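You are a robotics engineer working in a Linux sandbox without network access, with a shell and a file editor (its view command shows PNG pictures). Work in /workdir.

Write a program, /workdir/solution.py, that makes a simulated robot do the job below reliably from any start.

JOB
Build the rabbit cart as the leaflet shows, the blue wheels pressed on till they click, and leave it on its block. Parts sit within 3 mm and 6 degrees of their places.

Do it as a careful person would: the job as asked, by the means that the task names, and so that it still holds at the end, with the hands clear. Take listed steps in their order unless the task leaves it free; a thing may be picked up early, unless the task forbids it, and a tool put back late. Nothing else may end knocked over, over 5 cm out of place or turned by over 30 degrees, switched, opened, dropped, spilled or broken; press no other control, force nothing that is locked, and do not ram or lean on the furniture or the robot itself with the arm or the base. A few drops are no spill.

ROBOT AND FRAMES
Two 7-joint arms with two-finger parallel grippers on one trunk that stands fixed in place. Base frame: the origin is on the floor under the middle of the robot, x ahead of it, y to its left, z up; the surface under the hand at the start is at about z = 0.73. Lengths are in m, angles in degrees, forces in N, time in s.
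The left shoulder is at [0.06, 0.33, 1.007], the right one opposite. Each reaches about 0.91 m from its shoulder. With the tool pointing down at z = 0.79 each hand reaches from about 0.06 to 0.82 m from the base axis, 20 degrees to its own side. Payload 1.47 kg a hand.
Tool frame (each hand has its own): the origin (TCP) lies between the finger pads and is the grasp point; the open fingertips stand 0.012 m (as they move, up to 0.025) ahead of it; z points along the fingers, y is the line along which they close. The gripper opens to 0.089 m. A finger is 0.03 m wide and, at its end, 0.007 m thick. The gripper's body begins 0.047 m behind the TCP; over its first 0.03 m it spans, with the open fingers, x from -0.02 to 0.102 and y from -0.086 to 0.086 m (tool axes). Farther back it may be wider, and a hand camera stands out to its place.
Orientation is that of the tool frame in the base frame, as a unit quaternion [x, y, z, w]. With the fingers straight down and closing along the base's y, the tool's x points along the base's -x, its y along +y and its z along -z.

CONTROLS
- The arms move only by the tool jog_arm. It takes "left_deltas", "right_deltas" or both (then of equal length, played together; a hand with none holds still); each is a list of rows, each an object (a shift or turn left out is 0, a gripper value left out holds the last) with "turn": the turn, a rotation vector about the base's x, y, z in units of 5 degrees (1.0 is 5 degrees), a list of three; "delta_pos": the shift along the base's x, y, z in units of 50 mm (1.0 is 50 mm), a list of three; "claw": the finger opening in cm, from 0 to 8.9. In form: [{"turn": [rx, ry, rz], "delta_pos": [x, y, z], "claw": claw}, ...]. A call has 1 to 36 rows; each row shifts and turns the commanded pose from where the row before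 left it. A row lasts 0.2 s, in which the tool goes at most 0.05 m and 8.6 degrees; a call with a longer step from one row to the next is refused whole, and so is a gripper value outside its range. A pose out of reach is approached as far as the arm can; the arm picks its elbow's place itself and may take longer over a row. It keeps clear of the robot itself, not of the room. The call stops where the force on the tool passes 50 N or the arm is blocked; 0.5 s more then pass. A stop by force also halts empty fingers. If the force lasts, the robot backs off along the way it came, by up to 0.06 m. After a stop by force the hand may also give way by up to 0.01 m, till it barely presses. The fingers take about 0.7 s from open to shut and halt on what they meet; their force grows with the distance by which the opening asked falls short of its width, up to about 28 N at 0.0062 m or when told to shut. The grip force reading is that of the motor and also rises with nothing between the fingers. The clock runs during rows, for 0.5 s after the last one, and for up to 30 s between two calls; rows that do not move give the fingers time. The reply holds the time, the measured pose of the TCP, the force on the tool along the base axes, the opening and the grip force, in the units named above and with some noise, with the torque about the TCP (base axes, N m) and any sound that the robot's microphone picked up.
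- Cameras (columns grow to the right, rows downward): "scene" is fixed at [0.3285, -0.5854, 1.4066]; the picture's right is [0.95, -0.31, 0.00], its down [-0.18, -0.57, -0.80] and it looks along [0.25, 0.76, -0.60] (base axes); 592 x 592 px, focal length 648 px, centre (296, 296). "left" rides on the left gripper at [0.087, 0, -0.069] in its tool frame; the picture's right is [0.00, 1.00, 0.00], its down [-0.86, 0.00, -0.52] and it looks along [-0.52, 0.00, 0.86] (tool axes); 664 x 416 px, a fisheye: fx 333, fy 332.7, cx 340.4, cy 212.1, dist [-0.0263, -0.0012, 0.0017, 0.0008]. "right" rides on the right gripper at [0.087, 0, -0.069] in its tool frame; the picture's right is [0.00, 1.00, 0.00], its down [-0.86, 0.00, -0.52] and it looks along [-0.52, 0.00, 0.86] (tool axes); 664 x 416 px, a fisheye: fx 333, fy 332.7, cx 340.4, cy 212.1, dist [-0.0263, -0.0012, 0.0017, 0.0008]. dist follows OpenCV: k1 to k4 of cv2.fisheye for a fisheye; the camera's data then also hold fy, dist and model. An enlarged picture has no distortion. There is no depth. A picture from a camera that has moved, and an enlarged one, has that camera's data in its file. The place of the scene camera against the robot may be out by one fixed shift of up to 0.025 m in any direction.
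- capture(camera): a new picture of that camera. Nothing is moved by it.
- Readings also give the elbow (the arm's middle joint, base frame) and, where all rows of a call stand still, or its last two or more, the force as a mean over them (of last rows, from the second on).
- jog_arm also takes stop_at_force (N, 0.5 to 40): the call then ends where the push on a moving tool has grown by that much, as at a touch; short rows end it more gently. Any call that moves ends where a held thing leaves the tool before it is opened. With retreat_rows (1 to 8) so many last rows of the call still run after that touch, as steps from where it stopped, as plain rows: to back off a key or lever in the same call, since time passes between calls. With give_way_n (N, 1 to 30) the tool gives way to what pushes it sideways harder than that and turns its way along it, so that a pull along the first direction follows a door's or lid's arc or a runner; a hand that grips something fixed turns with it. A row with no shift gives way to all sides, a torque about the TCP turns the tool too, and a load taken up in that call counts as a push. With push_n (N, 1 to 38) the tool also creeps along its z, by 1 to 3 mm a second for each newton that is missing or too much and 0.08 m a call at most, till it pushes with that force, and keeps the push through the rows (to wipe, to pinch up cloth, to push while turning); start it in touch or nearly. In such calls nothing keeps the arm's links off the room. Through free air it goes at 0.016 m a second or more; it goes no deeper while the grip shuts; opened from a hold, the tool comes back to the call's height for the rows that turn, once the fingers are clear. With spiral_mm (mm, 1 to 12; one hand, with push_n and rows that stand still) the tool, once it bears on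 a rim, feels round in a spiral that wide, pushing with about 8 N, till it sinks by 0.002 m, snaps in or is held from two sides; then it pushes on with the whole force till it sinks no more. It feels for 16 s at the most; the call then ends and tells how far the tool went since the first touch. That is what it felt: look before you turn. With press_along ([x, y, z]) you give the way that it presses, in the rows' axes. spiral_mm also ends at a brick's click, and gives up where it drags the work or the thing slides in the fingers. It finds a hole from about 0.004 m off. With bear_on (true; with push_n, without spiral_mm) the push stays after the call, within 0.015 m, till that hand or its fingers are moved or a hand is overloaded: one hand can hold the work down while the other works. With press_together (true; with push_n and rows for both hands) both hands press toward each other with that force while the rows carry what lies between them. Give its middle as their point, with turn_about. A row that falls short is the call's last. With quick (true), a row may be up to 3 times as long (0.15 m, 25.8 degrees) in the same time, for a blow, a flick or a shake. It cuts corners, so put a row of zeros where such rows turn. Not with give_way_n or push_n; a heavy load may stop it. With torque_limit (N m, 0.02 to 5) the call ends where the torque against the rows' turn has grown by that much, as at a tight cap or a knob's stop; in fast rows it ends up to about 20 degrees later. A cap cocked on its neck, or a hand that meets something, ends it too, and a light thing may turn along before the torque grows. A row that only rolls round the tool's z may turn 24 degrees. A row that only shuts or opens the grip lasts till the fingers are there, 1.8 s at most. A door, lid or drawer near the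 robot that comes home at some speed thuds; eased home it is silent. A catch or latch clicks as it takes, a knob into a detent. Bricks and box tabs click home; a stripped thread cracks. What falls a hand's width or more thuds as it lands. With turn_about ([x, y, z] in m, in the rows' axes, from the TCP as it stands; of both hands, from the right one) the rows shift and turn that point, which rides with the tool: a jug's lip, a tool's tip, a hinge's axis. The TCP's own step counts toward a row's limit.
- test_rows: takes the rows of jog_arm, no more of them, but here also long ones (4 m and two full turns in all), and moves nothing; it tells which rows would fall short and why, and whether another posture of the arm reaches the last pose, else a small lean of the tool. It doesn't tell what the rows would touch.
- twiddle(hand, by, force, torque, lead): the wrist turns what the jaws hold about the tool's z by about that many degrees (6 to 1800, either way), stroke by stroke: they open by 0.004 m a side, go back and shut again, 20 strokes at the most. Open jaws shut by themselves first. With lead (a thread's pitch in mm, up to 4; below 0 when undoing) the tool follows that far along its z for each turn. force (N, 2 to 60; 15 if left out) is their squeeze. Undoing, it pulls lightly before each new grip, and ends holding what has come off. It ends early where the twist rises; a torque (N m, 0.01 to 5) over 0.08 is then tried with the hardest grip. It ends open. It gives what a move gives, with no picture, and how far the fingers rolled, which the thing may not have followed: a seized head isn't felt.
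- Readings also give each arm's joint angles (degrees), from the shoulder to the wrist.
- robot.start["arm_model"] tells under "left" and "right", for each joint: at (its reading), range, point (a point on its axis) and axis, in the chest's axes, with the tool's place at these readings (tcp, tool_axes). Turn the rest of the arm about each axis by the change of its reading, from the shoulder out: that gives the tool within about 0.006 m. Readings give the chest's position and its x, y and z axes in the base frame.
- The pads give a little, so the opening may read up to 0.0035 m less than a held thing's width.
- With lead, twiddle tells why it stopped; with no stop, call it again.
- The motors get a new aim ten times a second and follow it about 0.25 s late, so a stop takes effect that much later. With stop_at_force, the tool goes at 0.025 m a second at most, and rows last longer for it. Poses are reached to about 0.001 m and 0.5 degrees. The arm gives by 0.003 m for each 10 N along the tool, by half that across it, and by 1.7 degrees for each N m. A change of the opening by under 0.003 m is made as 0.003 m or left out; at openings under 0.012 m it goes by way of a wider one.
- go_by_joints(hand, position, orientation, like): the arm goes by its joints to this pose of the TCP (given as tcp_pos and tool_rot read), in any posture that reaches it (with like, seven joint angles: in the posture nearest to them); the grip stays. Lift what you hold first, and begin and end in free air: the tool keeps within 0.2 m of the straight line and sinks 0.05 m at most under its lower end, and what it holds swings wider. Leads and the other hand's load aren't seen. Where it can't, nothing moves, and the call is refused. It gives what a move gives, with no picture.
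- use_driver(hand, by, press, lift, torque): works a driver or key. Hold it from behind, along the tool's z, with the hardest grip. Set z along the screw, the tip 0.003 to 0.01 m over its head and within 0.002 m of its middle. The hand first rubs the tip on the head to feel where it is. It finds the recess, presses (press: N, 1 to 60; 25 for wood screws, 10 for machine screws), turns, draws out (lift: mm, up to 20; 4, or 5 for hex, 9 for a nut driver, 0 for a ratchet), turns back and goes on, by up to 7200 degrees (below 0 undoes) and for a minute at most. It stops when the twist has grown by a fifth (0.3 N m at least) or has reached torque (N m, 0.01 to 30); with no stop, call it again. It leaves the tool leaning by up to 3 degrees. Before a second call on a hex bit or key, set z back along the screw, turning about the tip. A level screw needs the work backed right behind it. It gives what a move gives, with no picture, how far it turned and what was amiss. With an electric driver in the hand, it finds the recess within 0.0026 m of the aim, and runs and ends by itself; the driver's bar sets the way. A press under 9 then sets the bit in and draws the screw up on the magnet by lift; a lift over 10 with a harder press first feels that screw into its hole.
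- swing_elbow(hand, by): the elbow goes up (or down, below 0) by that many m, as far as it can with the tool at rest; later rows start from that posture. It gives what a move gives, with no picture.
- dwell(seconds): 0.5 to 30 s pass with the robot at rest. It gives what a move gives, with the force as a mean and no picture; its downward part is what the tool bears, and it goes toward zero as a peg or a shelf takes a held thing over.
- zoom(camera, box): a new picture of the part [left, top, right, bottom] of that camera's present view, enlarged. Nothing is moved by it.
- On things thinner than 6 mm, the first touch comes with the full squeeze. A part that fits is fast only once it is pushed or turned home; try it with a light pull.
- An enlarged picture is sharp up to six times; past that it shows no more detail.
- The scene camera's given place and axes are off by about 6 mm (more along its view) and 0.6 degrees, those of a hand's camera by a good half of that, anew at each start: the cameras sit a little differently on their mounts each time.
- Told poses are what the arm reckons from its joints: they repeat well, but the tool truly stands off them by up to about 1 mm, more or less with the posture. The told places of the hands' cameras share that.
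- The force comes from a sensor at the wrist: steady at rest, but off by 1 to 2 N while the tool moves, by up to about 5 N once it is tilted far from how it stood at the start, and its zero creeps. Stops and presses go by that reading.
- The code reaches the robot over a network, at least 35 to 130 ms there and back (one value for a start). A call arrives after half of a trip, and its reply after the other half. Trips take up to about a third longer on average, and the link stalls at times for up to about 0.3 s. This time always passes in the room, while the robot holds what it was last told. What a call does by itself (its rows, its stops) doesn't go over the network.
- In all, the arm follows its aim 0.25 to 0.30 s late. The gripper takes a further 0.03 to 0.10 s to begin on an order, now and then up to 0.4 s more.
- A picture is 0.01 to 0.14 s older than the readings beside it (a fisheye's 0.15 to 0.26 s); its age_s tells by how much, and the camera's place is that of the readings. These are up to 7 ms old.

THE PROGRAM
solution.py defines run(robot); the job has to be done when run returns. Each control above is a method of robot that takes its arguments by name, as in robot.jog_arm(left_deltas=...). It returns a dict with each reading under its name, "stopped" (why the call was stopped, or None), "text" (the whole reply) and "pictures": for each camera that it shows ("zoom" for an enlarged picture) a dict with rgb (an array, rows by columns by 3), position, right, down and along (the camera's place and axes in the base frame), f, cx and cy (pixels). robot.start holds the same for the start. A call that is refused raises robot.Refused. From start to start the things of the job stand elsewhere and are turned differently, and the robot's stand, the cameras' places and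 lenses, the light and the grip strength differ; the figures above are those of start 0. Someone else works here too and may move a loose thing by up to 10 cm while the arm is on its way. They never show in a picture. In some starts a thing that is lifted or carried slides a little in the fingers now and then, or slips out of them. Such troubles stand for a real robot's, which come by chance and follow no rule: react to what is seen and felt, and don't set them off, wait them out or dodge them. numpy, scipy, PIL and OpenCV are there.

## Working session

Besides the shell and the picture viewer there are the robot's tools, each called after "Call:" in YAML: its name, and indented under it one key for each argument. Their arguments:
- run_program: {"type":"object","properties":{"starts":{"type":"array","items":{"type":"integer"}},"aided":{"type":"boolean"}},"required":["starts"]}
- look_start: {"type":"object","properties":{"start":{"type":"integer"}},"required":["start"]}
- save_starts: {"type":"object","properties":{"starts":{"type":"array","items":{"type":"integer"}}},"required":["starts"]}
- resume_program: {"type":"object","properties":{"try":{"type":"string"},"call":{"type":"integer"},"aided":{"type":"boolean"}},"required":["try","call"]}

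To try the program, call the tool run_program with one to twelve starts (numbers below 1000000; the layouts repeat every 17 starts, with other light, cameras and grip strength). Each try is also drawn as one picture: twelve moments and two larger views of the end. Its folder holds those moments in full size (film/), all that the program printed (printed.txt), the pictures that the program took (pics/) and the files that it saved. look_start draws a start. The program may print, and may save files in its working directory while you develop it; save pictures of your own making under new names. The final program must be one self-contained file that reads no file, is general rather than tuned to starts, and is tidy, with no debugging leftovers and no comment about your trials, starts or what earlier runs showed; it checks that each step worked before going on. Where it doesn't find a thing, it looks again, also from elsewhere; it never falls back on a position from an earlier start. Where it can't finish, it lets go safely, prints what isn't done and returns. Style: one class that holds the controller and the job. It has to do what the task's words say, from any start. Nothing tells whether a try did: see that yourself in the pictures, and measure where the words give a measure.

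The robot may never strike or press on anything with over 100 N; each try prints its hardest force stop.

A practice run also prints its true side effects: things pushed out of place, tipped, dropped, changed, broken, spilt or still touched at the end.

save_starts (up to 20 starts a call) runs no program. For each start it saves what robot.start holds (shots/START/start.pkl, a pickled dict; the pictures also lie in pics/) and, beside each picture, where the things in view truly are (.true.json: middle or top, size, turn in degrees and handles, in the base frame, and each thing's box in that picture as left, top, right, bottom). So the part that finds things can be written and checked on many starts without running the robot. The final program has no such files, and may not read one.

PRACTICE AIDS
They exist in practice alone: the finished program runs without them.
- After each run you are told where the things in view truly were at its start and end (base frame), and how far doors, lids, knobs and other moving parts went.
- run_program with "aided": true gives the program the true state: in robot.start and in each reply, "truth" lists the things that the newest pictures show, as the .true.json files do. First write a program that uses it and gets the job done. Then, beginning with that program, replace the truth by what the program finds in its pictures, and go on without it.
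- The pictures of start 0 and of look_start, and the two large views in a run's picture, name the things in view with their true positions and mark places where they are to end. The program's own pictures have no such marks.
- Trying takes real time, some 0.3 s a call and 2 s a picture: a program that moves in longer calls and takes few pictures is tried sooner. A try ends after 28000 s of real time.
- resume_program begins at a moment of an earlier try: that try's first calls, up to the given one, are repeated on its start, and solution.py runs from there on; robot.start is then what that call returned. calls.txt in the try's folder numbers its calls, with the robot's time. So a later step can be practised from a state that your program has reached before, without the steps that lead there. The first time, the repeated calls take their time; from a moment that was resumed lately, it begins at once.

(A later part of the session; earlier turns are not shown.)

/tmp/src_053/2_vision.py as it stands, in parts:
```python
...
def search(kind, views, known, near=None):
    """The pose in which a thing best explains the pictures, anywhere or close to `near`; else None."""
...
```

Call:
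run_program:
  starts: [132,133,134,135,136,137,138,139,140,141]

```text
start 132: the program ran to its end; ended at 552 s after 366 calls; force stops 0; side effects: none; picture: runs/053_start132/film.png
truly, at the start (base frame, m): red wheel axle middle [0.46, 0.205, 0.775], turned 90.0 degrees; wooden carrot middle [0.55, -0.24, 0.787], turned -90.0 degrees; red wheel axle middle [0.46, 0.06, 0.775], turned 90.0 degrees; wooden carrot middle [0.625, -0.24, 0.787], turned -90.0 degrees; rabbit driver middle [0.461, -0.195, 0.796], turned -90.0 degrees; blue wheel middle [0.46, -0.061, 0.775], turned -64.0 degrees; blue wheel middle [0.46, -0.126, 0.775], turned -64.0 degrees; cart body middle [0.61, 0.0, 0.798], turned -90.0 degrees
truly, at the end (base frame, m): red wheel axle middle [0.566, 0.001, 0.78], turned -175.0 degrees; wooden carrot middle [0.649, -0.014, 0.833], turned -90.0 degrees; red wheel axle middle [0.656, 0.002, 0.78], turned -177.0 degrees; wooden carrot middle [0.648, 0.015, 0.833], turned -90.0 degrees; rabbit driver middle [0.581, 0.0, 0.846], turned -90.0 degrees; blue wheel middle [0.656, -0.044, 0.78], turned 0.0 degrees; blue wheel middle [0.566, -0.045, 0.78], turned 0.0 degrees; cart body middle [0.61, 0.0, 0.798], turned -90.0 degrees; cart board middle [0.565, 0.0, 0.757], turned -90.0 degrees
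The rabbit cart is built.
clock 552.2 cpu 136 wall 1492 looks 93 MB 319

start 133: the program ran to its end; ended at 499 s after 334 calls; force stops 0; side effects: none; picture: runs/053_start133/film.png
truly, at the start (base frame, m): red wheel axle middle [0.46, 0.155, 0.775], turned 90.0 degrees; wooden carrot middle [0.55, -0.29, 0.787], turned -90.0 degrees; red wheel axle middle [0.46, 0.01, 0.775], turned 90.0 degrees; wooden carrot middle [0.625, -0.29, 0.787], turned -90.0 degrees; rabbit driver middle [0.461, -0.245, 0.796], turned -90.0 degrees; blue wheel middle [0.46, -0.111, 0.775], turned -64.0 degrees; blue wheel middle [0.46, -0.176, 0.775], turned -64.0 degrees; cart body middle [0.61, -0.05, 0.798], turned -90.0 degrees; cart board middle [0.565, -0.05, 0.757], turned -90.0 degrees
truly, at the end (base frame, m): red wheel axle middle [0.566, -0.048, 0.78], turned -177.0 degrees; wooden carrot middle [0.649, -0.065, 0.833], turned -80.0 degrees; red wheel axle middle [0.656, -0.049, 0.78], turned -179.0 degrees; wooden carrot middle [0.649, -0.035, 0.833], turned -90.0 degrees; rabbit driver middle [0.582, -0.05, 0.846], turned -90.0 degrees; blue wheel middle [0.655, -0.095, 0.78], turned 0.0 degrees; blue wheel middle [0.565, -0.094, 0.78], turned 0.0 degrees; cart body middle [0.611, -0.05, 0.798], turned -90.0 degrees; cart board middle [0.565, -0.05, 0.757], turned -90.0 degrees
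The rabbit cart is built.
clock 498.5 cpu 125 wall 1275 looks 79 MB 304

start 134: the program ran to its end; ended at 554 s after 382 calls; force stops 0; side effects: none; picture: runs/053_start134/film.png
truly, at the start (base frame, m): red wheel axle middle [0.41, 0.205, 0.775], turned 90.0 degrees; wooden carrot middle [0.5, -0.24, 0.787], turned -90.0 degrees; red wheel axle middle [0.41, 0.06, 0.775], turned 90.0 degrees; wooden carrot middle [0.575, -0.24, 0.787], turned -90.0 degrees; rabbit driver middle [0.411, -0.195, 0.796], turned -90.0 degrees; blue wheel middle [0.41, -0.061, 0.775], turned -64.0 degrees; blue wheel middle [0.41, -0.126, 0.775], turned -64.0 degrees; cart body middle [0.56, 0.0, 0.798], turned -90.0 degrees; cart board middle [0.515, 0.0, 0.757], turned -90.0 degrees
truly, at the end (base frame, m): red wheel axle middle [0.514, 0.002, 0.78], turned -168.0 degrees; wooden carrot middle [0.597, -0.016, 0.833], turned -90.0 degrees; red wheel axle middle [0.604, 0.001, 0.78], turned -177.0 degrees; wooden carrot middle [0.597, 0.014, 0.833], turned -90.0 degrees; rabbit driver middle [0.53, 0.0, 0.846], turned -91.0 degrees; blue wheel middle [0.604, -0.045, 0.78], turned 180.0 degrees; blue wheel middle [0.513, -0.044, 0.78], turned 1.0 degrees; cart body middle [0.559, 0.0, 0.798], turned -90.0 degrees; cart board middle [0.515, 0.0, 0.757], turned -90.0 degrees
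The rabbit cart is built.
clock 553.8 cpu 136 wall 1419 looks 93 MB 318

start 135: the program ran to its end; ended at 571 s after 371 calls; force stops 0; side effects: none; picture: runs/053_start135/film.png
truly, at the start (base frame, m): red wheel axle middle [0.46, 0.255, 0.775], turned 90.0 degrees; wooden carrot middle [0.55, -0.19, 0.787], turned -90.0 degrees; red wheel axle middle [0.46, 0.11, 0.775], turned 90.0 degrees; wooden carrot middle [0.625, -0.19, 0.787], turned -90.0 degrees; rabbit driver middle [0.461, -0.145, 0.796], turned -90.0 degrees; blue wheel middle [0.46, -0.011, 0.775], turned -64.0 degrees; blue wheel middle [0.46, -0.076, 0.775], turned -64.0 degrees; cart body middle [0.61, 0.05, 0.798], turned -90.0 degrees; cart board middle [0.565, 0.05, 0.757], turned -90.0 degrees
truly, at the end (base frame, m): red wheel axle middle [0.565, 0.051, 0.78], turned -176.0 degrees; wooden carrot middle [0.648, 0.065, 0.833], turned -100.0 degrees; red wheel axle middle [0.656, 0.052, 0.78], turned -168.0 degrees; wooden carrot middle [0.648, 0.035, 0.833], turned -80.0 degrees; rabbit driver middle [0.581, 0.05, 0.846], turned -90.0 degrees; blue wheel middle [0.656, 0.006, 0.78], turned 0.0 degrees; blue wheel middle [0.565, 0.005, 0.78], turned 0.0 degrees; cart body middle [0.61, 0.05, 0.798], turned -90.0 degrees; cart board middle [0.565, 0.05, 0.757], turned -90.0 degrees
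The rabbit cart is built.
clock 570.7 cpu 136 wall 1480 looks 94 MB 307

start 136: the program ran to its end; ended at 504 s after 336 calls; force stops 0; side effects: none; picture: runs/053_start136/film.png
truly, at the start (base frame, m): red wheel axle middle [0.51, 0.255, 0.775], turned 90.0 degrees; wooden carrot middle [0.6, -0.19, 0.787], turned -90.0 degrees; red wheel axle middle [0.51, 0.11, 0.775], turned 90.0 degrees; wooden carrot middle [0.675, -0.19, 0.787], turned -90.0 degrees; rabbit driver middle [0.511, -0.145, 0.796], turned -90.0 degrees; blue wheel middle [0.51, -0.011, 0.775], turned -64.0 degrees; blue wheel middle [0.51, -0.076, 0.775], turned -64.0 degrees
truly, at the end (base frame, m): red wheel axle middle [0.616, 0.052, 0.78], turned -174.0 degrees; wooden carrot middle [0.698, 0.035, 0.833], turned -90.0 degrees; red wheel axle middle [0.705, 0.051, 0.78], turned -174.0 degrees; wooden carrot middle [0.699, 0.064, 0.833], turned -90.0 degrees; rabbit driver middle [0.632, 0.05, 0.846], turned -90.0 degrees; blue wheel middle [0.705, 0.005, 0.78], turned 0.0 degrees; blue wheel middle [0.616, 0.006, 0.78], turned 0.0 degrees; cart body middle [0.661, 0.05, 0.798], turned -90.0 degrees; cart board middle [0.615, 0.05, 0.757], turned -90.0 degrees
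The rabbit cart is built.
clock 504.1 cpu 125 wall 1317 looks 78 MB 305

start 137: the program ran to its end; ended at 669 s after 443 calls; force stops 0; side effects: none; picture: runs/053_start137/film.png
truly, at the start (base frame, m): red wheel axle middle [0.51, 0.105, 0.775], turned 90.0 degrees; wooden carrot middle [0.6, -0.34, 0.787], turned -90.0 degrees; red wheel axle middle [0.51, -0.04, 0.775], turned 90.0 degrees; wooden carrot middle [0.675, -0.34, 0.787], turned -90.0 degrees; rabbit driver middle [0.511, -0.295, 0.796], turned -90.0 degrees; blue wheel middle [0.51, -0.161, 0.775], turned -64.0 degrees; blue wheel middle [0.51, -0.226, 0.775], turned -64.0 degrees; cart body middle [0.66, -0.1, 0.798], turned -90.0 degrees; cart board middle [0.615, -0.1, 0.757], turned -90.0 degrees
truly, at the end (base frame, m): red wheel axle middle [0.614, -0.098, 0.78], turned -165.0 degrees; wooden carrot middle [0.698, -0.114, 0.833], turned -80.0 degrees; red wheel axle middle [0.705, -0.098, 0.78], turned -178.0 degrees; wooden carrot middle [0.697, -0.084, 0.833], turned -99.0 degrees; rabbit driver middle [0.631, -0.1, 0.846], turned -89.0 degrees; blue wheel middle [0.706, -0.144, 0.78], turned -179.0 degrees; blue wheel middle [0.615, -0.144, 0.78], turned -179.0 degrees; cart body middle [0.66, -0.1, 0.798], turned -89.0 degrees; cart board middle [0.615, -0.1, 0.757], turned -90.0 degrees
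Mishap: the wheel has slid too far in the fingers.
Mishap: the wheel has slid too far in the fingers.
The rabbit cart is built.
clock 669.3 cpu 155 wall 1589 looks 114 MB 321

start 138: the program ran to its end; ended at 545 s after 364 calls; force stops 0; side effects: none; picture: runs/053_start138/film.png
truly, at the start (base frame, m): red wheel axle middle [0.61, 0.205, 0.775], turned 90.0 degrees; wooden carrot middle [0.7, -0.24, 0.787], turned -90.0 degrees; red wheel axle middle [0.61, 0.06, 0.775], turned 90.0 degrees; wooden carrot middle [0.775, -0.24, 0.787], turned -90.0 degrees; rabbit driver middle [0.611, -0.195, 0.796], turned -90.0 degrees; blue wheel middle [0.61, -0.061, 0.775], turned -64.0 degrees; blue wheel middle [0.61, -0.126, 0.775], turned -64.0 degrees; cart body middle [0.76, 0.0, 0.798], turned -90.0 degrees
truly, at the end (base frame, m): red wheel axle middle [0.715, 0.0, 0.78], turned 177.0 degrees; wooden carrot middle [0.799, -0.015, 0.833], turned -80.0 degrees; red wheel axle middle [0.805, 0.002, 0.78], turned 1.0 degrees; wooden carrot middle [0.798, 0.016, 0.833], turned -110.0 degrees; rabbit driver middle [0.731, 0.0, 0.846], turned -89.0 degrees; blue wheel middle [0.806, -0.044, 0.78], turned 1.0 degrees; blue wheel middle [0.716, -0.046, 0.78], turned 1.0 degrees; cart body middle [0.76, 0.0, 0.798], turned -89.0 degrees; cart board middle [0.715, 0.0, 0.757], turned -90.0 degrees
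The rabbit cart is built.
clock 544.9 cpu 133 wall 1382 looks 85 MB 307

start 139: the program ran to its end; ended at 528 s after 341 calls; force stops 0; side effects: none; picture: runs/053_start139/film.png
truly, at the start (base frame, m): red wheel axle middle [0.56, 0.255, 0.775], turned 90.0 degrees; wooden carrot middle [0.65, -0.19, 0.787], turned -90.0 degrees; red wheel axle middle [0.56, 0.11, 0.775], turned 90.0 degrees; wooden carrot middle [0.725, -0.19, 0.787], turned -90.0 degrees; rabbit driver middle [0.561, -0.145, 0.796], turned -90.0 degrees; blue wheel middle [0.56, -0.011, 0.775], turned -64.0 degrees; blue wheel middle [0.56, -0.076, 0.775], turned -64.0 degrees; cart body middle [0.71, 0.05, 0.798], turned -90.0 degrees; cart board middle [0.665, 0.05, 0.757], turned -90.0 degrees
truly, at the end (base frame, m): red wheel axle middle [0.664, 0.051, 0.78], turned 176.0 degrees; wooden carrot middle [0.747, 0.035, 0.833], turned -90.0 degrees; red wheel axle middle [0.754, 0.052, 0.78], turned -171.0 degrees; wooden carrot middle [0.747, 0.064, 0.833], turned -90.0 degrees; rabbit driver middle [0.68, 0.05, 0.846], turned -90.0 degrees; blue wheel middle [0.754, 0.006, 0.78], turned 0.0 degrees; blue wheel middle [0.664, 0.005, 0.78], turned -180.0 degrees; cart body middle [0.709, 0.05, 0.798], turned -90.0 degrees; cart board middle [0.665, 0.05, 0.757], turned -90.0 degrees
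The rabbit cart is built.
clock 527.9 cpu 125 wall 1330 looks 80 MB 306

start 140: the program ran to its end; ended at 497 s after 331 calls; force stops 0; side effects: none; picture: runs/053_start140/film.png
truly, at the start (base frame, m): red wheel axle middle [0.56, 0.255, 0.775], turned 90.0 degrees; wooden carrot middle [0.65, -0.19, 0.787], turned -90.0 degrees; red wheel axle middle [0.56, 0.11, 0.775], turned 90.0 degrees; wooden carrot middle [0.725, -0.19, 0.787], turned -90.0 degrees; rabbit driver middle [0.561, -0.145, 0.796], turned -90.0 degrees; blue wheel middle [0.56, -0.011, 0.775], turned -64.0 degrees; blue wheel middle [0.56, -0.076, 0.775], turned -64.0 degrees; cart body middle [0.71, 0.05, 0.798], turned -90.0 degrees; cart board middle [0.665, 0.05, 0.757], turned -90.0 degrees
truly, at the end (base frame, m): red wheel axle middle [0.665, 0.051, 0.78], turned -176.0 degrees; wooden carrot middle [0.748, 0.035, 0.833], turned -90.0 degrees; red wheel axle middle [0.755, 0.052, 0.78], turned -176.0 degrees; wooden carrot middle [0.748, 0.065, 0.833], turned -90.0 degrees; rabbit driver middle [0.681, 0.051, 0.846], turned -90.0 degrees; blue wheel middle [0.755, 0.006, 0.78], turned 0.0 degrees; blue wheel middle [0.664, 0.005, 0.78], turned 179.0 degrees; cart body middle [0.71, 0.05, 0.798], turned -90.0 degrees; cart board middle [0.665, 0.05, 0.757], turned -90.0 degrees
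The rabbit cart is built.
clock 497.4 cpu 125 wall 1292 looks 79 MB 304

start 141: the program ran to its end; ended at 515 s after 329 calls; force stops 0; side effects: none; picture: runs/053_start141/film.png
truly, at the start (base frame, m): red wheel axle middle [0.51, 0.205, 0.775], turned 90.0 degrees; wooden carrot middle [0.6, -0.24, 0.787], turned -90.0 degrees; red wheel axle middle [0.51, 0.06, 0.775], turned 90.0 degrees; wooden carrot middle [0.675, -0.24, 0.787], turned -90.0 degrees; rabbit driver middle [0.511, -0.195, 0.796], turned -90.0 degrees; blue wheel middle [0.51, -0.061, 0.775], turned -64.0 degrees; blue wheel middle [0.51, -0.126, 0.775], turned -64.0 degrees; cart body middle [0.66, 0.0, 0.798], turned -90.0 degrees; cart board middle [0.615, 0.0, 0.757], turned -90.0 degrees
truly, at the end (base frame, m): red wheel axle middle [0.614, 0.001, 0.78], turned -173.0 degrees; wooden carrot middle [0.698, -0.016, 0.833], turned -90.0 degrees; red wheel axle middle [0.704, 0.001, 0.78], turned -178.0 degrees; wooden carrot middle [0.698, 0.014, 0.833], turned -90.0 degrees; rabbit driver middle [0.631, -0.001, 0.846], turned -91.0 degrees; blue wheel middle [0.705, -0.045, 0.78], turned 1.0 degrees; blue wheel middle [0.614, -0.045, 0.78], turned -180.0 degrees; cart body middle [0.66, 0.0, 0.798], turned -90.0 degrees; cart board middle [0.615, 0.0, 0.757], turned -90.0 degrees
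The rabbit cart is built.
clock 515.3 cpu 127 wall 1304 looks 81 MB 306
```

```bash
cd /workdir; for r in runs/053_*; do echo $r $(grep -c "HEARD.*snap" $r/log.txt) other: $(grep HEARD $r/log.txt | grep -v snap | cut -c1-60) stops: $(grep -c "stopped:" $r/log.txt) presses: $(grep -c "=press" $r/log.txt) slot: $(grep -c "feel_for_slot" $r/log.txt) near: $(grep -c "search.*near" $r/log.txt); done; awk '/mount_wheel/{n++} n>=1' runs/053_start137/log.txt | grep -v "fit \|look#\|park\|both\|=settle\|^        [a-z]\|330" | sed -E 's/ +/ /g; s/\[ /[/g' | cut -c1-180 | head -90
```

```text
runs/053_start132 2 other: stops: 3 presses: 3 slot: 2 near: 0
runs/053_start133 2 other: stops: 2 presses: 2 slot: 1 near: 0
runs/053_start134 2 other: stops: 4 presses: 3 slot: 2 near: 0
runs/053_start135 2 other: stops: 3 presses: 3 slot: 1 near: 0
runs/053_start136 2 other: stops: 2 presses: 2 slot: 1 near: 0
runs/053_start137 2 other: stops: 4 presses: 2 slot: 1 near: 0
runs/053_start138 2 other: stops: 2 presses: 2 slot: 1 near: 0
runs/053_start139 2 other: stops: 2 presses: 2 slot: 1 near: 0
runs/053_start140 2 other: stops: 0 presses: 2 slot: 0 near: 0
runs/053_start141 2 other: stops: 2 presses: 2 slot: 1 near: 0
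 162.3 mount_wheel the rear blue wheel
 162.3 choose the rear blue wheel
 162.3 =direct_plan right plan wheel (0, 1, 300) cost 1.9 pad [9.5 0. 17.7] tool [-104.8 -78. 36.1] (h90 l30,-0) -> (h90 l30,-0) goal wheel [91.5 -46.3 30.6] z[0.3 57.3 -0. ] x 1.4
 162.3 touch_cap left the rear blue wheel axle
 167.1 =claw left 0 0.0 0.0s
 171.6 =feel True e [0.3 0.3 0.6] [0. 0.1 -0.1] F [0.3 0.8 1.2] 0.0s
 171.6 =travel left [92.1 101.2 36.9](h-90 l-45,0) e [0.3 0.3 0.6] [0. 0.1 -0.1] F [0.3 0.8 1.2] 0.1s
 179.1 =feel True e [0.1 0.6 0.8] [0.1 0. 0.2] F [0.2 0.9 1. ] 0.0s
 179.1 pick plan wheel (0, 1, 300) cost 1.9 pad [9.5 0. 17.7] tool [-104.8 -78. 36.1] (h90 l30,-0) -> (h90 l30,-0)
 181.4 =claw right 64.0 64.3 0.0s
 186.5 =feel True e [0.2 -0.3 -0.5] [0.2 -0.2 -0.1] F [0.2 -0.1 -1.3] 0.0s
 186.5 =travel right [-104.8 -78. 81.1](h90 l30,-0) e [0.2 -0.3 -0.5] [0.2 -0.2 -0.1] F [0.2 -0.1 -1.3] 0.2s
 191.7 =feel True e [0.1 0.3 0.6] [-0.3 0.1 0.6] F [0.3 -0.4 -1.8] 0.0s
 194.8 =claw right 0 50.9 0.0s
 194.8 insert the rear blue wheel ['right']
 194.8 lift
 199.6 =travel right [91. -89. 54.6](h90 l30,0) e [-0.6 -0.5 0.5] [-0.1 0.1 -0. ] F [0.1 -0. -2.3] 0.1s
 199.6 =watch_entry {'gap': 31.98, 'miss': 12.66, 'angle': 2.34} grip [4.9 0.3 16.3] [48.6 -0.1 30.4] body [46.6 -0.3 0.1] z[-0.1 0.1 57.3] x[57.3 -0.3 0.1] 1.4s
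 199.6 !! insert the wheel has slid too far in the fingers
 199.6 !! mount_wheel the wheel has slid too far in the fingers
 199.6 make_safe
 199.6 put_aside
 199.6 set_down [-10. -150. 26.2](h-170 l88,0)
 205.2 =feel True e [0.6 0.1 0.3] [0.1 0. 0.2] F [0.5 -0.1 -1.8] 0.0s
 205.2 =travel right [-10.2 -162.3 52.9](h90 l30,0) e [0.6 0.1 0.3] [0.1 0. 0.2] F [0.5 -0.1 -1.8] 0.1s
 208.7 =feel True e [-0. -0.4 -0. ] [0.1 -0. -0.1] F [0.2 -0.4 -0.9] 0.0s
 208.7 let_go
 210.0 =claw right 59.9 60.5 0.0s
 217.9 =claw left 14 14.1 0.0s
 223.0 =claw right 14 13.4 0.0s
 238.4 =survey 
 238.4 mount_wheel the rear blue wheel
 238.4 choose the rear blue wheel
 238.4 =direct_plan right plan wheel (0, 1, 300) cost 1.9 pad [9.5 0. 17.7] tool [-10. -168.3 36.1] (h90 l30,0) -> (h90 l30,-0) goal wheel [91.5 -46.4 30.3] z[0.3 57.3 -0. ] x 0.7s
 238.4 touch_cap left the rear blue wheel axle
 243.5 =claw left 0 0.0 0.0s
 248.8 =feel True e [-0.3 0.1 -0.2] [0.1 -0.1 -0.3] F [0.5 0.8 1.2] 0.0s
 248.8 =travel left [92.1 98.9 36.5](h-90 l-45,0) e [-0.3 0.1 -0.2] [0.1 -0.1 -0.3] F [0.5 0.8 1.2] 0.1s
 253.8 =feel True e [-0.1 0. -0.2] [-0. 0. -0.1] F [0.1 1.1 1. ] 0.0s
 253.8 pick plan wheel (0, 1, 300) cost 1.9 pad [9.5 0. 17.7] tool [-10. -168.3 36.1] (h90 l30,0) -> (h90 l30,-0)
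 256.0 =claw right 64.0 63.7 0.0s
 258.8 =travel right [-10. -168.3 81.1](h90 l30,0) e [-0.5 0.2 -1. ] [-0.2 -0. 0.1] F [-0.1 -0.4 -2.2] 0.1s
 263.9 =feel True e [-0.2 0.1 -0. ] [0.2 -0.2 -0.3] F [0.1 -0.3 -1.9] 0.0s
 265.7 =claw right 0 50.9 0.0s
 265.7 insert the rear blue wheel ['right']
 265.7 lift
 270.0 =travel right [90.9 -89.8 55. ](h90 l31,-0) e [-1. 0.5 -0.1] [-0.1 -0.3 0.1] F [-0.1 0. -2.3] 0.1s
 270.0 =watch_entry {'gap': 28.45, 'miss': 13.24, 'angle': 0.2} grip [7.6 0.2 17.1] [49.2 -0.3 29.3] body [46.6 -0.4 0.2] z[-0.1 0.1 57.3] x[57.3 -0.3 0.1] 1.3s
 273.8 =feel True e [0.5 0.3 -0.3] [-0. 0. -0.2] F [0.2 -0.2 -2. ] 0.0s
 276.3 =watch_entry {'gap': 14.51, 'miss': 1.13, 'angle': 0.46} grip [7.2 0.2 17.6] [49.3 -0.3 29.2] body [46.4 -0.6 0.3] z[0.1 0.2 57.3] x[57.3 -0.3 -0.1] 1.4s
 279.3 =feel True e [0.1 0.2 -0.1] [-0.1 0.2 0.1] F [0.2 -0.4 -2.4] 0.0s
 279.3 =watch_entry {'gap': 14.8, 'miss': 0.71, 'angle': 0.22} grip [6.9 0.2 17.9] [49.4 -0.3 29.1] body [46.5 -0.8 0.3] z[-0.1 0.4 57.3] x[57.3 -0.3 0.1] 1.4s
 279.3 =line_up 15 {'gap': 14.8, 'miss': 0.71, 'angle': 0.22} 2.8s
 282.6 stopped: stopped in row 5 (right hand): the force on the tool changed by as much as was asked; the 
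 282.6 =feel False e [0. -5.4 0.4] [-0.3 -0.1 -0.1] F [-0.1 -1. -2.5] STOP 0.0s
 282.6 =watch_entry {'gap': 9.41, 'miss': 1.23, 'angle': 0.7} grip [6.7 0.2 17.9] [49.3 -0.4 29.2] body [47.1 -0.2 0.2] z[0. 0.3 57.3] x[57.3 0.5 -0. ] 1.3s
 285.9 =watch_entry {'gap': 17.43, 'miss': 1.09, 'angle': 0.71} grip [6.7 0.1 18.1] [49.4 -0.3 29. ] body [47.1 -0.3 0.3] z[-0.1 0.3 57.3] x[57.3 0.5 0.1] 1.3s
 288.7 =feel True e [0.2 -0.3 -0.3] [-0.1 0.1 -0.2] F [0.3 -0.3 -2.3] 0.0s
 288.7 =watch_entry {'gap': 15.66, 'miss': 1.55, 'angle': 0.22} grip [6.4 0.2 18.3] [49.5 -0.3 28.9] body [47.1 -0. 0.3] z[0. 0.2 57.3] x[57.3 0.4 -0. ] 1.3s
 288.7 =line_up 15 {'gap': 15.66, 'miss': 1.55, 'angle': 0.22} 1.3s
 291.8 stopped: stopped in row 5 (right hand): the force on the tool changed by as much as was asked; the 
 291.8 =feel False e [0.3 -6.7 0.6] [-0.3 -0. -0.3] F [0.2 -0.9 -2.3] STOP 0.0s
 291.8 =watch_entry {'gap': 9.62, 'miss': 1.69, 'angle': 0.62} grip [6.2 0.2 18.5] [49.4 -0.3 29. ] body [48.2 0.2 0.2] z[-0. 0.2 57.3] x[57.3 0.4 0. ] 1.3s
 294.8 =watch_entry {'gap': 17.0, 'miss': 2.24, 'angle': 0.44} grip [6.3 0.3 18.7] [49.6 -0.3 28.7] body [48.1 0.1 0.3] z[0. 0.2 57.3] x[57.3 0.4 -0. ] 1.4s
 294.8 !! insert the wheel has slid too far in the fingers
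 294.8 !! mount_wheel the wheel has slid too far in the fingers
 294.8 make_safe
 294.8 put_aside
 294.8 set_down [-10. -150. 26.](h-171 l90,-0)
 302.1 =feel True e [-0.1 -0.4 0.2] [-0. -0. -0.] F [0.1 -0. -2.3] 0.0s
 302.1 =travel right [-10.3 -164.7 54.1](h90 l30,-0) e [-0.1 -0.4 0.2] [-0. -0. -0.] F [0.1 -0. -2.3] 0.1s
 305.7 =feel True e [-0. 0.1 -0.8] [-0.1 -0. -0.1] F [0.4 -0.3 -2.1] 0.0s
 305.7 let_go
 306.9 =claw right 59.9 60.5 0.0s
 314.8 =claw left 14 14.1 0.0s
 319.9 =claw right 14 14.1 0.0s
 335.3 =survey 
 335.3 mount_wheel the rear blue wheel
 335.3 choose the rear blue wheel
 335.3 =direct_plan right plan wheel (0, 1, 300) cost 1.9 pad [9.5 0. 17.7] tool [-10.1 -166.7 36. ] (h90 l30,0) -> (h90 l30,0) goal wheel [93.6 -45.3 30.2] z[-0.4 57.3 -0.1] x 0.5
 335.3 touch_cap left the rear blue wheel axle
 339.2 =claw left 0 0.0 0.0s
 344.4 =feel True e [0.5 -0.7 0.4] [0.3 -0. 0. ] F [0.3 0.8 1.1] 0.0s
 344.4 =travel left [92.6 101.9 36.4](h-90 l-45,-0) e [0.5 -0.7 0.4] [0.3 -0. 0. ] F [0.3 0.8 1.1] 0.1s
 349.4 =feel True e [0.1 0.5 -0.1] [-0.4 -0.1 -0.2] F [0.4 0.9 1.1] 0.0s
 349.4 pick plan wheel (0, 1, 300) cost 1.9 pad [9.5 0. 17.7] tool [-10.1 -166.7 36. ] (h90 l30,0) -> (h90 l30,0)
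 351.6 =claw right 64.0 64.0 0.0s
 354.3 =travel right [-10.1 -166.7 81. ](h90 l30,0) e [0.7 -0.4 -0.6] [0.4 -0. 0. ] F [0.4 -0.2 -2. ] 0.0s
 359.4 =feel True e [0. -0.2 -0.7] [-0.2 0. 0. ] F [0.4 -0. -1.8] 0.0s
 362.5 =claw right 0 50.9 0.0s
```

Call:
run_program:
  starts: [142,143,144,145,146,147,148,149,150,151]

```text
start 142: the program ran to its end; ended at 516 s after 351 calls; force stops 0; side effects: none; picture: runs/054_start142/film.png
truly, at the start (base frame, m): red wheel axle middle [0.61, 0.205, 0.775], turned 90.0 degrees; wooden carrot middle [0.7, -0.24, 0.787], turned -90.0 degrees; red wheel axle middle [0.61, 0.06, 0.775], turned 90.0 degrees; wooden carrot middle [0.775, -0.24, 0.787], turned -90.0 degrees; rabbit driver middle [0.611, -0.195, 0.796], turned -90.0 degrees; blue wheel middle [0.61, -0.061, 0.775], turned -64.0 degrees; blue wheel middle [0.61, -0.126, 0.775], turned -64.0 degrees
truly, at the end (base frame, m): red wheel axle middle [0.714, 0.001, 0.78], turned 171.0 degrees; wooden carrot middle [0.798, -0.015, 0.833], turned -90.0 degrees; red wheel axle middle [0.804, 0.001, 0.78], turned 177.0 degrees; wooden carrot middle [0.797, 0.016, 0.833], turned -111.0 degrees; rabbit driver middle [0.73, 0.001, 0.846], turned -90.0 degrees; blue wheel middle [0.804, -0.045, 0.78], turned 0.0 degrees; blue wheel middle [0.715, -0.045, 0.78], turned 0.0 degrees; cart body middle [0.759, 0.001, 0.798], turned -90.0 degrees; cart board middle [0.715, 0.0, 0.757], turned -90.0 degrees
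The rabbit cart is built.
clock 515.6 cpu 115 wall 1058 looks 80 MB 304

start 143: the program ran to its end; ended at 478 s after 323 calls; force stops 0; side effects: none; picture: runs/054_start143/film.png
truly, at the start (base frame, m): red wheel axle middle [0.51, 0.155, 0.775], turned 90.0 degrees; wooden carrot middle [0.6, -0.29, 0.787], turned -90.0 degrees; red wheel axle middle [0.51, 0.01, 0.775], turned 90.0 degrees; wooden carrot middle [0.675, -0.29, 0.787], turned -90.0 degrees; rabbit driver middle [0.511, -0.245, 0.796], turned -90.0 degrees; blue wheel middle [0.51, -0.111, 0.775], turned -64.0 degrees; blue wheel middle [0.51, -0.176, 0.775], turned -64.0 degrees; cart body middle [0.66, -0.05, 0.798], turned -90.0 degrees; cart board middle [0.615, -0.05, 0.757], turned -90.0 degrees
truly, at the end (base frame, m): red wheel axle middle [0.613, -0.049, 0.78], turned 179.0 degrees; wooden carrot middle [0.697, -0.065, 0.833], turned -80.0 degrees; red wheel axle middle [0.704, -0.049, 0.78], turned -171.0 degrees; wooden carrot middle [0.697, -0.035, 0.833], turned -90.0 degrees; rabbit driver middle [0.63, -0.05, 0.846], turned -90.0 degrees; blue wheel middle [0.704, -0.095, 0.78], turned 180.0 degrees; blue wheel middle [0.613, -0.095, 0.78], turned 180.0 degrees; cart body middle [0.659, -0.05, 0.798], turned -90.0 degrees; cart board middle [0.615, -0.05, 0.757], turned -90.0 degrees
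The rabbit cart is built.
clock 477.4 cpu 111 wall 995 looks 79 MB 307

start 144: the program ran to its end; ended at 624 s after 461 calls; force stops 0; side effects: none; picture: runs/054_start144/film.png
truly, at the start (base frame, m): red wheel axle middle [0.41, 0.155, 0.775], turned 90.0 degrees; wooden carrot middle [0.5, -0.29, 0.787], turned -90.0 degrees; red wheel axle middle [0.41, 0.01, 0.775], turned 90.0 degrees; wooden carrot middle [0.575, -0.29, 0.787], turned -90.0 degrees; rabbit driver middle [0.411, -0.245, 0.796], turned -90.0 degrees; blue wheel middle [0.41, -0.111, 0.775], turned -64.0 degrees; blue wheel middle [0.41, -0.176, 0.775], turned -64.0 degrees; cart body middle [0.56, -0.05, 0.798], turned -90.0 degrees; cart board middle [0.515, -0.05, 0.757], turned -90.0 degrees
truly, at the end (base frame, m): red wheel axle middle [0.516, -0.048, 0.78], turned -171.0 degrees; wooden carrot middle [0.599, -0.065, 0.833], turned -80.0 degrees; red wheel axle middle [0.606, -0.048, 0.78], turned -175.0 degrees; wooden carrot middle [0.598, -0.034, 0.833], turned -100.0 degrees; rabbit driver middle [0.531, -0.05, 0.846], turned -89.0 degrees; blue wheel middle [0.606, -0.094, 0.78], turned 0.0 degrees; blue wheel middle [0.516, -0.094, 0.78], turned 0.0 degrees; cart body middle [0.561, -0.05, 0.798], turned -89.0 degrees; cart board middle [0.515, -0.05, 0.757], turned -90.0 degrees
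Mishap: the wheel has slid too far in the fingers.
The rabbit cart is built.
clock 623.7 cpu 145 wall 1302 looks 142 MB 338

start 145: the program ran to its end; ended at 585 s after 406 calls; force stops 0; side effects: none; picture: runs/054_start145/film.png
truly, at the start (base frame, m): red wheel axle middle [0.41, 0.205, 0.775], turned 90.0 degrees; wooden carrot middle [0.5, -0.24, 0.787], turned -90.0 degrees; red wheel axle middle [0.41, 0.06, 0.775], turned 90.0 degrees; wooden carrot middle [0.575, -0.24, 0.787], turned -90.0 degrees; rabbit driver middle [0.411, -0.195, 0.796], turned -90.0 degrees; blue wheel middle [0.41, -0.061, 0.775], turned -64.0 degrees; blue wheel middle [0.41, -0.126, 0.775], turned -64.0 degrees; cart body middle [0.56, 0.0, 0.798], turned -90.0 degrees; cart board middle [0.515, 0.0, 0.757], turned -90.0 degrees
truly, at the end (base frame, m): red wheel axle middle [0.515, 0.002, 0.78], turned -180.0 degrees; wooden carrot middle [0.598, -0.016, 0.833], turned -81.0 degrees; red wheel axle middle [0.605, 0.0, 0.78], turned -179.0 degrees; wooden carrot middle [0.598, 0.014, 0.833], turned 174.0 degrees; rabbit driver middle [0.531, 0.001, 0.846], turned -91.0 degrees; blue wheel middle [0.605, -0.046, 0.78], turned -1.0 degrees; blue wheel middle [0.514, -0.044, 0.78], turned 179.0 degrees; cart body middle [0.56, 0.0, 0.798], turned -91.0 degrees; cart board middle [0.515, 0.0, 0.757], turned -90.0 degrees
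Mishap: the carrot slipped out of the fingers.
The rabbit cart is built.
clock 585.0 cpu 134 wall 1180 looks 109 MB 367

start 146: the program ran to its end; ended at 490 s after 349 calls; force stops 0; side effects: none; picture: runs/054_start146/film.png
truly, at the start (base frame, m): red wheel axle middle [0.41, 0.105, 0.775], turned 90.0 degrees; wooden carrot middle [0.5, -0.34, 0.787], turned -90.0 degrees; red wheel axle middle [0.41, -0.04, 0.775], turned 90.0 degrees; wooden carrot middle [0.575, -0.34, 0.787], turned -90.0 degrees; rabbit driver middle [0.411, -0.295, 0.796], turned -90.0 degrees; blue wheel middle [0.41, -0.161, 0.775], turned -64.0 degrees; blue wheel middle [0.41, -0.226, 0.775], turned -64.0 degrees; cart body middle [0.56, -0.1, 0.798], turned -90.0 degrees; cart board middle [0.515, -0.1, 0.757], turned -90.0 degrees
truly, at the end (base frame, m): red wheel axle middle [0.515, -0.099, 0.78], turned -177.0 degrees; wooden carrot middle [0.598, -0.114, 0.833], turned -90.0 degrees; red wheel axle middle [0.605, -0.098, 0.78], turned -164.0 degrees; wooden carrot middle [0.598, -0.085, 0.833], turned -90.0 degrees; rabbit driver middle [0.531, -0.099, 0.846], turned -91.0 degrees; blue wheel middle [0.605, -0.144, 0.78], turned 178.0 degrees; blue wheel middle [0.514, -0.145, 0.78], turned -1.0 degrees; cart body middle [0.56, -0.099, 0.798], turned -90.0 degrees; cart board middle [0.515, -0.1, 0.757], turned -90.0 degrees; cart leaflet middle [0.839, 0.002, 0.863], turned -80.0 degrees
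The rabbit cart is built.
clock 489.9 cpu 116 wall 1042 looks 91 MB 312

start 147: the program ran to its end; ended at 511 s after 345 calls; force stops 0; side effects: none; picture: runs/054_start147/film.png
truly, at the start (base frame, m): red wheel axle middle [0.41, 0.155, 0.775], turned 90.0 degrees; wooden carrot middle [0.5, -0.29, 0.787], turned -90.0 degrees; red wheel axle middle [0.41, 0.01, 0.775], turned 90.0 degrees; wooden carrot middle [0.575, -0.29, 0.787], turned -90.0 degrees; rabbit driver middle [0.411, -0.245, 0.796], turned -90.0 degrees; blue wheel middle [0.41, -0.111, 0.775], turned -64.0 degrees; blue wheel middle [0.41, -0.176, 0.775], turned -64.0 degrees; cart body middle [0.56, -0.05, 0.798], turned -90.0 degrees; cart board middle [0.515, -0.05, 0.757], turned -90.0 degrees
truly, at the end (base frame, m): red wheel axle middle [0.517, -0.049, 0.78], turned -175.0 degrees; wooden carrot middle [0.599, -0.035, 0.833], turned -100.0 degrees; red wheel axle middle [0.607, -0.048, 0.78], turned -175.0 degrees; wooden carrot middle [0.6, -0.064, 0.833], turned -91.0 degrees; rabbit driver middle [0.532, -0.05, 0.846], turned -90.0 degrees; blue wheel middle [0.607, -0.094, 0.78], turned 1.0 degrees; blue wheel middle [0.517, -0.095, 0.78], turned -180.0 degrees; cart body middle [0.561, -0.05, 0.798], turned -90.0 degrees; cart board middle [0.515, -0.05, 0.757], turned -90.0 degrees
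The rabbit cart is built.
clock 510.8 cpu 116 wall 1078 looks 89 MB 319

start 148: the program ran to its end; ended at 482 s after 331 calls; force stops 0; side effects: none; picture: runs/054_start148/film.png
truly, at the start (base frame, m): red wheel axle middle [0.51, 0.255, 0.775], turned 90.0 degrees; wooden carrot middle [0.6, -0.19, 0.787], turned -90.0 degrees; red wheel axle middle [0.51, 0.11, 0.775], turned 90.0 degrees; wooden carrot middle [0.675, -0.19, 0.787], turned -90.0 degrees; rabbit driver middle [0.511, -0.145, 0.796], turned -90.0 degrees; blue wheel middle [0.51, -0.011, 0.775], turned -64.0 degrees; blue wheel middle [0.51, -0.076, 0.775], turned -64.0 degrees; cart body middle [0.66, 0.05, 0.798], turned -90.0 degrees
truly, at the end (base frame, m): red wheel axle middle [0.615, 0.052, 0.78], turned -170.0 degrees; wooden carrot middle [0.698, 0.036, 0.833], turned -80.0 degrees; red wheel axle middle [0.705, 0.051, 0.78], turned -179.0 degrees; wooden carrot middle [0.698, 0.066, 0.833], turned -90.0 degrees; rabbit driver middle [0.631, 0.05, 0.846], turned -90.0 degrees; blue wheel middle [0.705, 0.005, 0.78], turned 178.0 degrees; blue wheel middle [0.616, 0.006, 0.78], turned 1.0 degrees; cart body middle [0.66, 0.05, 0.798], turned -90.0 degrees; cart board middle [0.615, 0.05, 0.757], turned -90.0 degrees; cart leaflet middle [0.926, 0.131, 0.863], turned -97.0 degrees
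The rabbit cart is built.
clock 481.5 cpu 112 wall 1013 looks 81 MB 305

start 149: the program ran to its end; ended at 518 s after 358 calls; force stops 0; side effects: none; picture: runs/054_start149/film.png
truly, at the start (base frame, m): red wheel axle middle [0.46, 0.205, 0.775], turned 90.0 degrees; wooden carrot middle [0.55, -0.24, 0.787], turned -90.0 degrees; red wheel axle middle [0.46, 0.06, 0.775], turned 90.0 degrees; wooden carrot middle [0.625, -0.24, 0.787], turned -90.0 degrees; rabbit driver middle [0.461, -0.195, 0.796], turned -90.0 degrees; blue wheel middle [0.46, -0.061, 0.775], turned -64.0 degrees; blue wheel middle [0.46, -0.126, 0.775], turned -64.0 degrees; cart body middle [0.61, 0.0, 0.798], turned -90.0 degrees; cart board middle [0.565, 0.0, 0.757], turned -90.0 degrees
truly, at the end (base frame, m): red wheel axle middle [0.565, 0.002, 0.78], turned -172.0 degrees; wooden carrot middle [0.648, -0.015, 0.833], turned -104.0 degrees; red wheel axle middle [0.655, 0.002, 0.78], turned -166.0 degrees; wooden carrot middle [0.647, 0.015, 0.833], turned -90.0 degrees; rabbit driver middle [0.581, 0.001, 0.846], turned -90.0 degrees; blue wheel middle [0.655, -0.044, 0.78], turned 0.0 degrees; blue wheel middle [0.565, -0.044, 0.78], turned -180.0 degrees; cart body middle [0.61, 0.0, 0.798], turned -90.0 degrees; cart board middle [0.565, 0.0, 0.757], turned -90.0 degrees
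Mishap: the carrot slipped out of the fingers.
The rabbit cart is built.
clock 517.5 cpu 122 wall 1067 looks 85 MB 363

start 150: the program ran to its end; ended at 473 s after 326 calls; force stops 0; side effects: none; picture: runs/054_start150/film.png
truly, at the start (base frame, m): red wheel axle middle [0.46, 0.155, 0.775], turned 90.0 degrees; wooden carrot middle [0.55, -0.29, 0.787], turned -90.0 degrees; red wheel axle middle [0.46, 0.01, 0.775], turned 90.0 degrees; wooden carrot middle [0.625, -0.29, 0.787], turned -90.0 degrees; rabbit driver middle [0.461, -0.245, 0.796], turned -90.0 degrees; blue wheel middle [0.46, -0.111, 0.775], turned -64.0 degrees; blue wheel middle [0.46, -0.176, 0.775], turned -64.0 degrees; cart body middle [0.61, -0.05, 0.798], turned -90.0 degrees; cart board middle [0.565, -0.05, 0.757], turned -90.0 degrees
truly, at the end (base frame, m): red wheel axle middle [0.566, -0.048, 0.78], turned -170.0 degrees; wooden carrot middle [0.648, -0.065, 0.833], turned -90.0 degrees; red wheel axle middle [0.655, -0.049, 0.78], turned -177.0 degrees; wooden carrot middle [0.648, -0.035, 0.833], turned -100.0 degrees; rabbit driver middle [0.581, -0.05, 0.846], turned -90.0 degrees; blue wheel middle [0.655, -0.095, 0.78], turned -180.0 degrees; blue wheel middle [0.566, -0.094, 0.78], turned 0.0 degrees; cart body middle [0.61, -0.05, 0.798], turned -90.0 degrees; cart board middle [0.565, -0.05, 0.757], turned -90.0 degrees
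The rabbit cart is built.
clock 473.4 cpu 110 wall 1013 looks 79 MB 304

start 151: the program ran to its end; ended at 482 s after 330 calls; force stops 0; side effects: none; picture: runs/054_start151/film.png
truly, at the start (base frame, m): red wheel axle middle [0.41, 0.205, 0.775], turned 90.0 degrees; wooden carrot middle [0.5, -0.24, 0.787], turned -90.0 degrees; red wheel axle middle [0.41, 0.06, 0.775], turned 90.0 degrees; wooden carrot middle [0.575, -0.24, 0.787], turned -90.0 degrees; rabbit driver middle [0.411, -0.195, 0.796], turned -90.0 degrees; blue wheel middle [0.41, -0.061, 0.775], turned -64.0 degrees; blue wheel middle [0.41, -0.126, 0.775], turned -64.0 degrees; cart body middle [0.56, 0.0, 0.798], turned -90.0 degrees; cart board middle [0.515, 0.0, 0.757], turned -90.0 degrees
truly, at the end (base frame, m): red wheel axle middle [0.514, 0.001, 0.78], turned -174.0 degrees; wooden carrot middle [0.597, -0.015, 0.833], turned -90.0 degrees; red wheel axle middle [0.605, 0.001, 0.78], turned -172.0 degrees; wooden carrot middle [0.598, 0.015, 0.833], turned -90.0 degrees; rabbit driver middle [0.53, 0.0, 0.846], turned -91.0 degrees; blue wheel middle [0.604, -0.045, 0.78], turned 179.0 degrees; blue wheel middle [0.514, -0.045, 0.78], turned 180.0 degrees; cart body middle [0.559, 0.0, 0.798], turned -90.0 degrees; cart board middle [0.515, 0.0, 0.757], turned -90.0 degrees
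The rabbit cart is built.
clock 481.7 cpu 113 wall 1019 looks 78 MB 306
```

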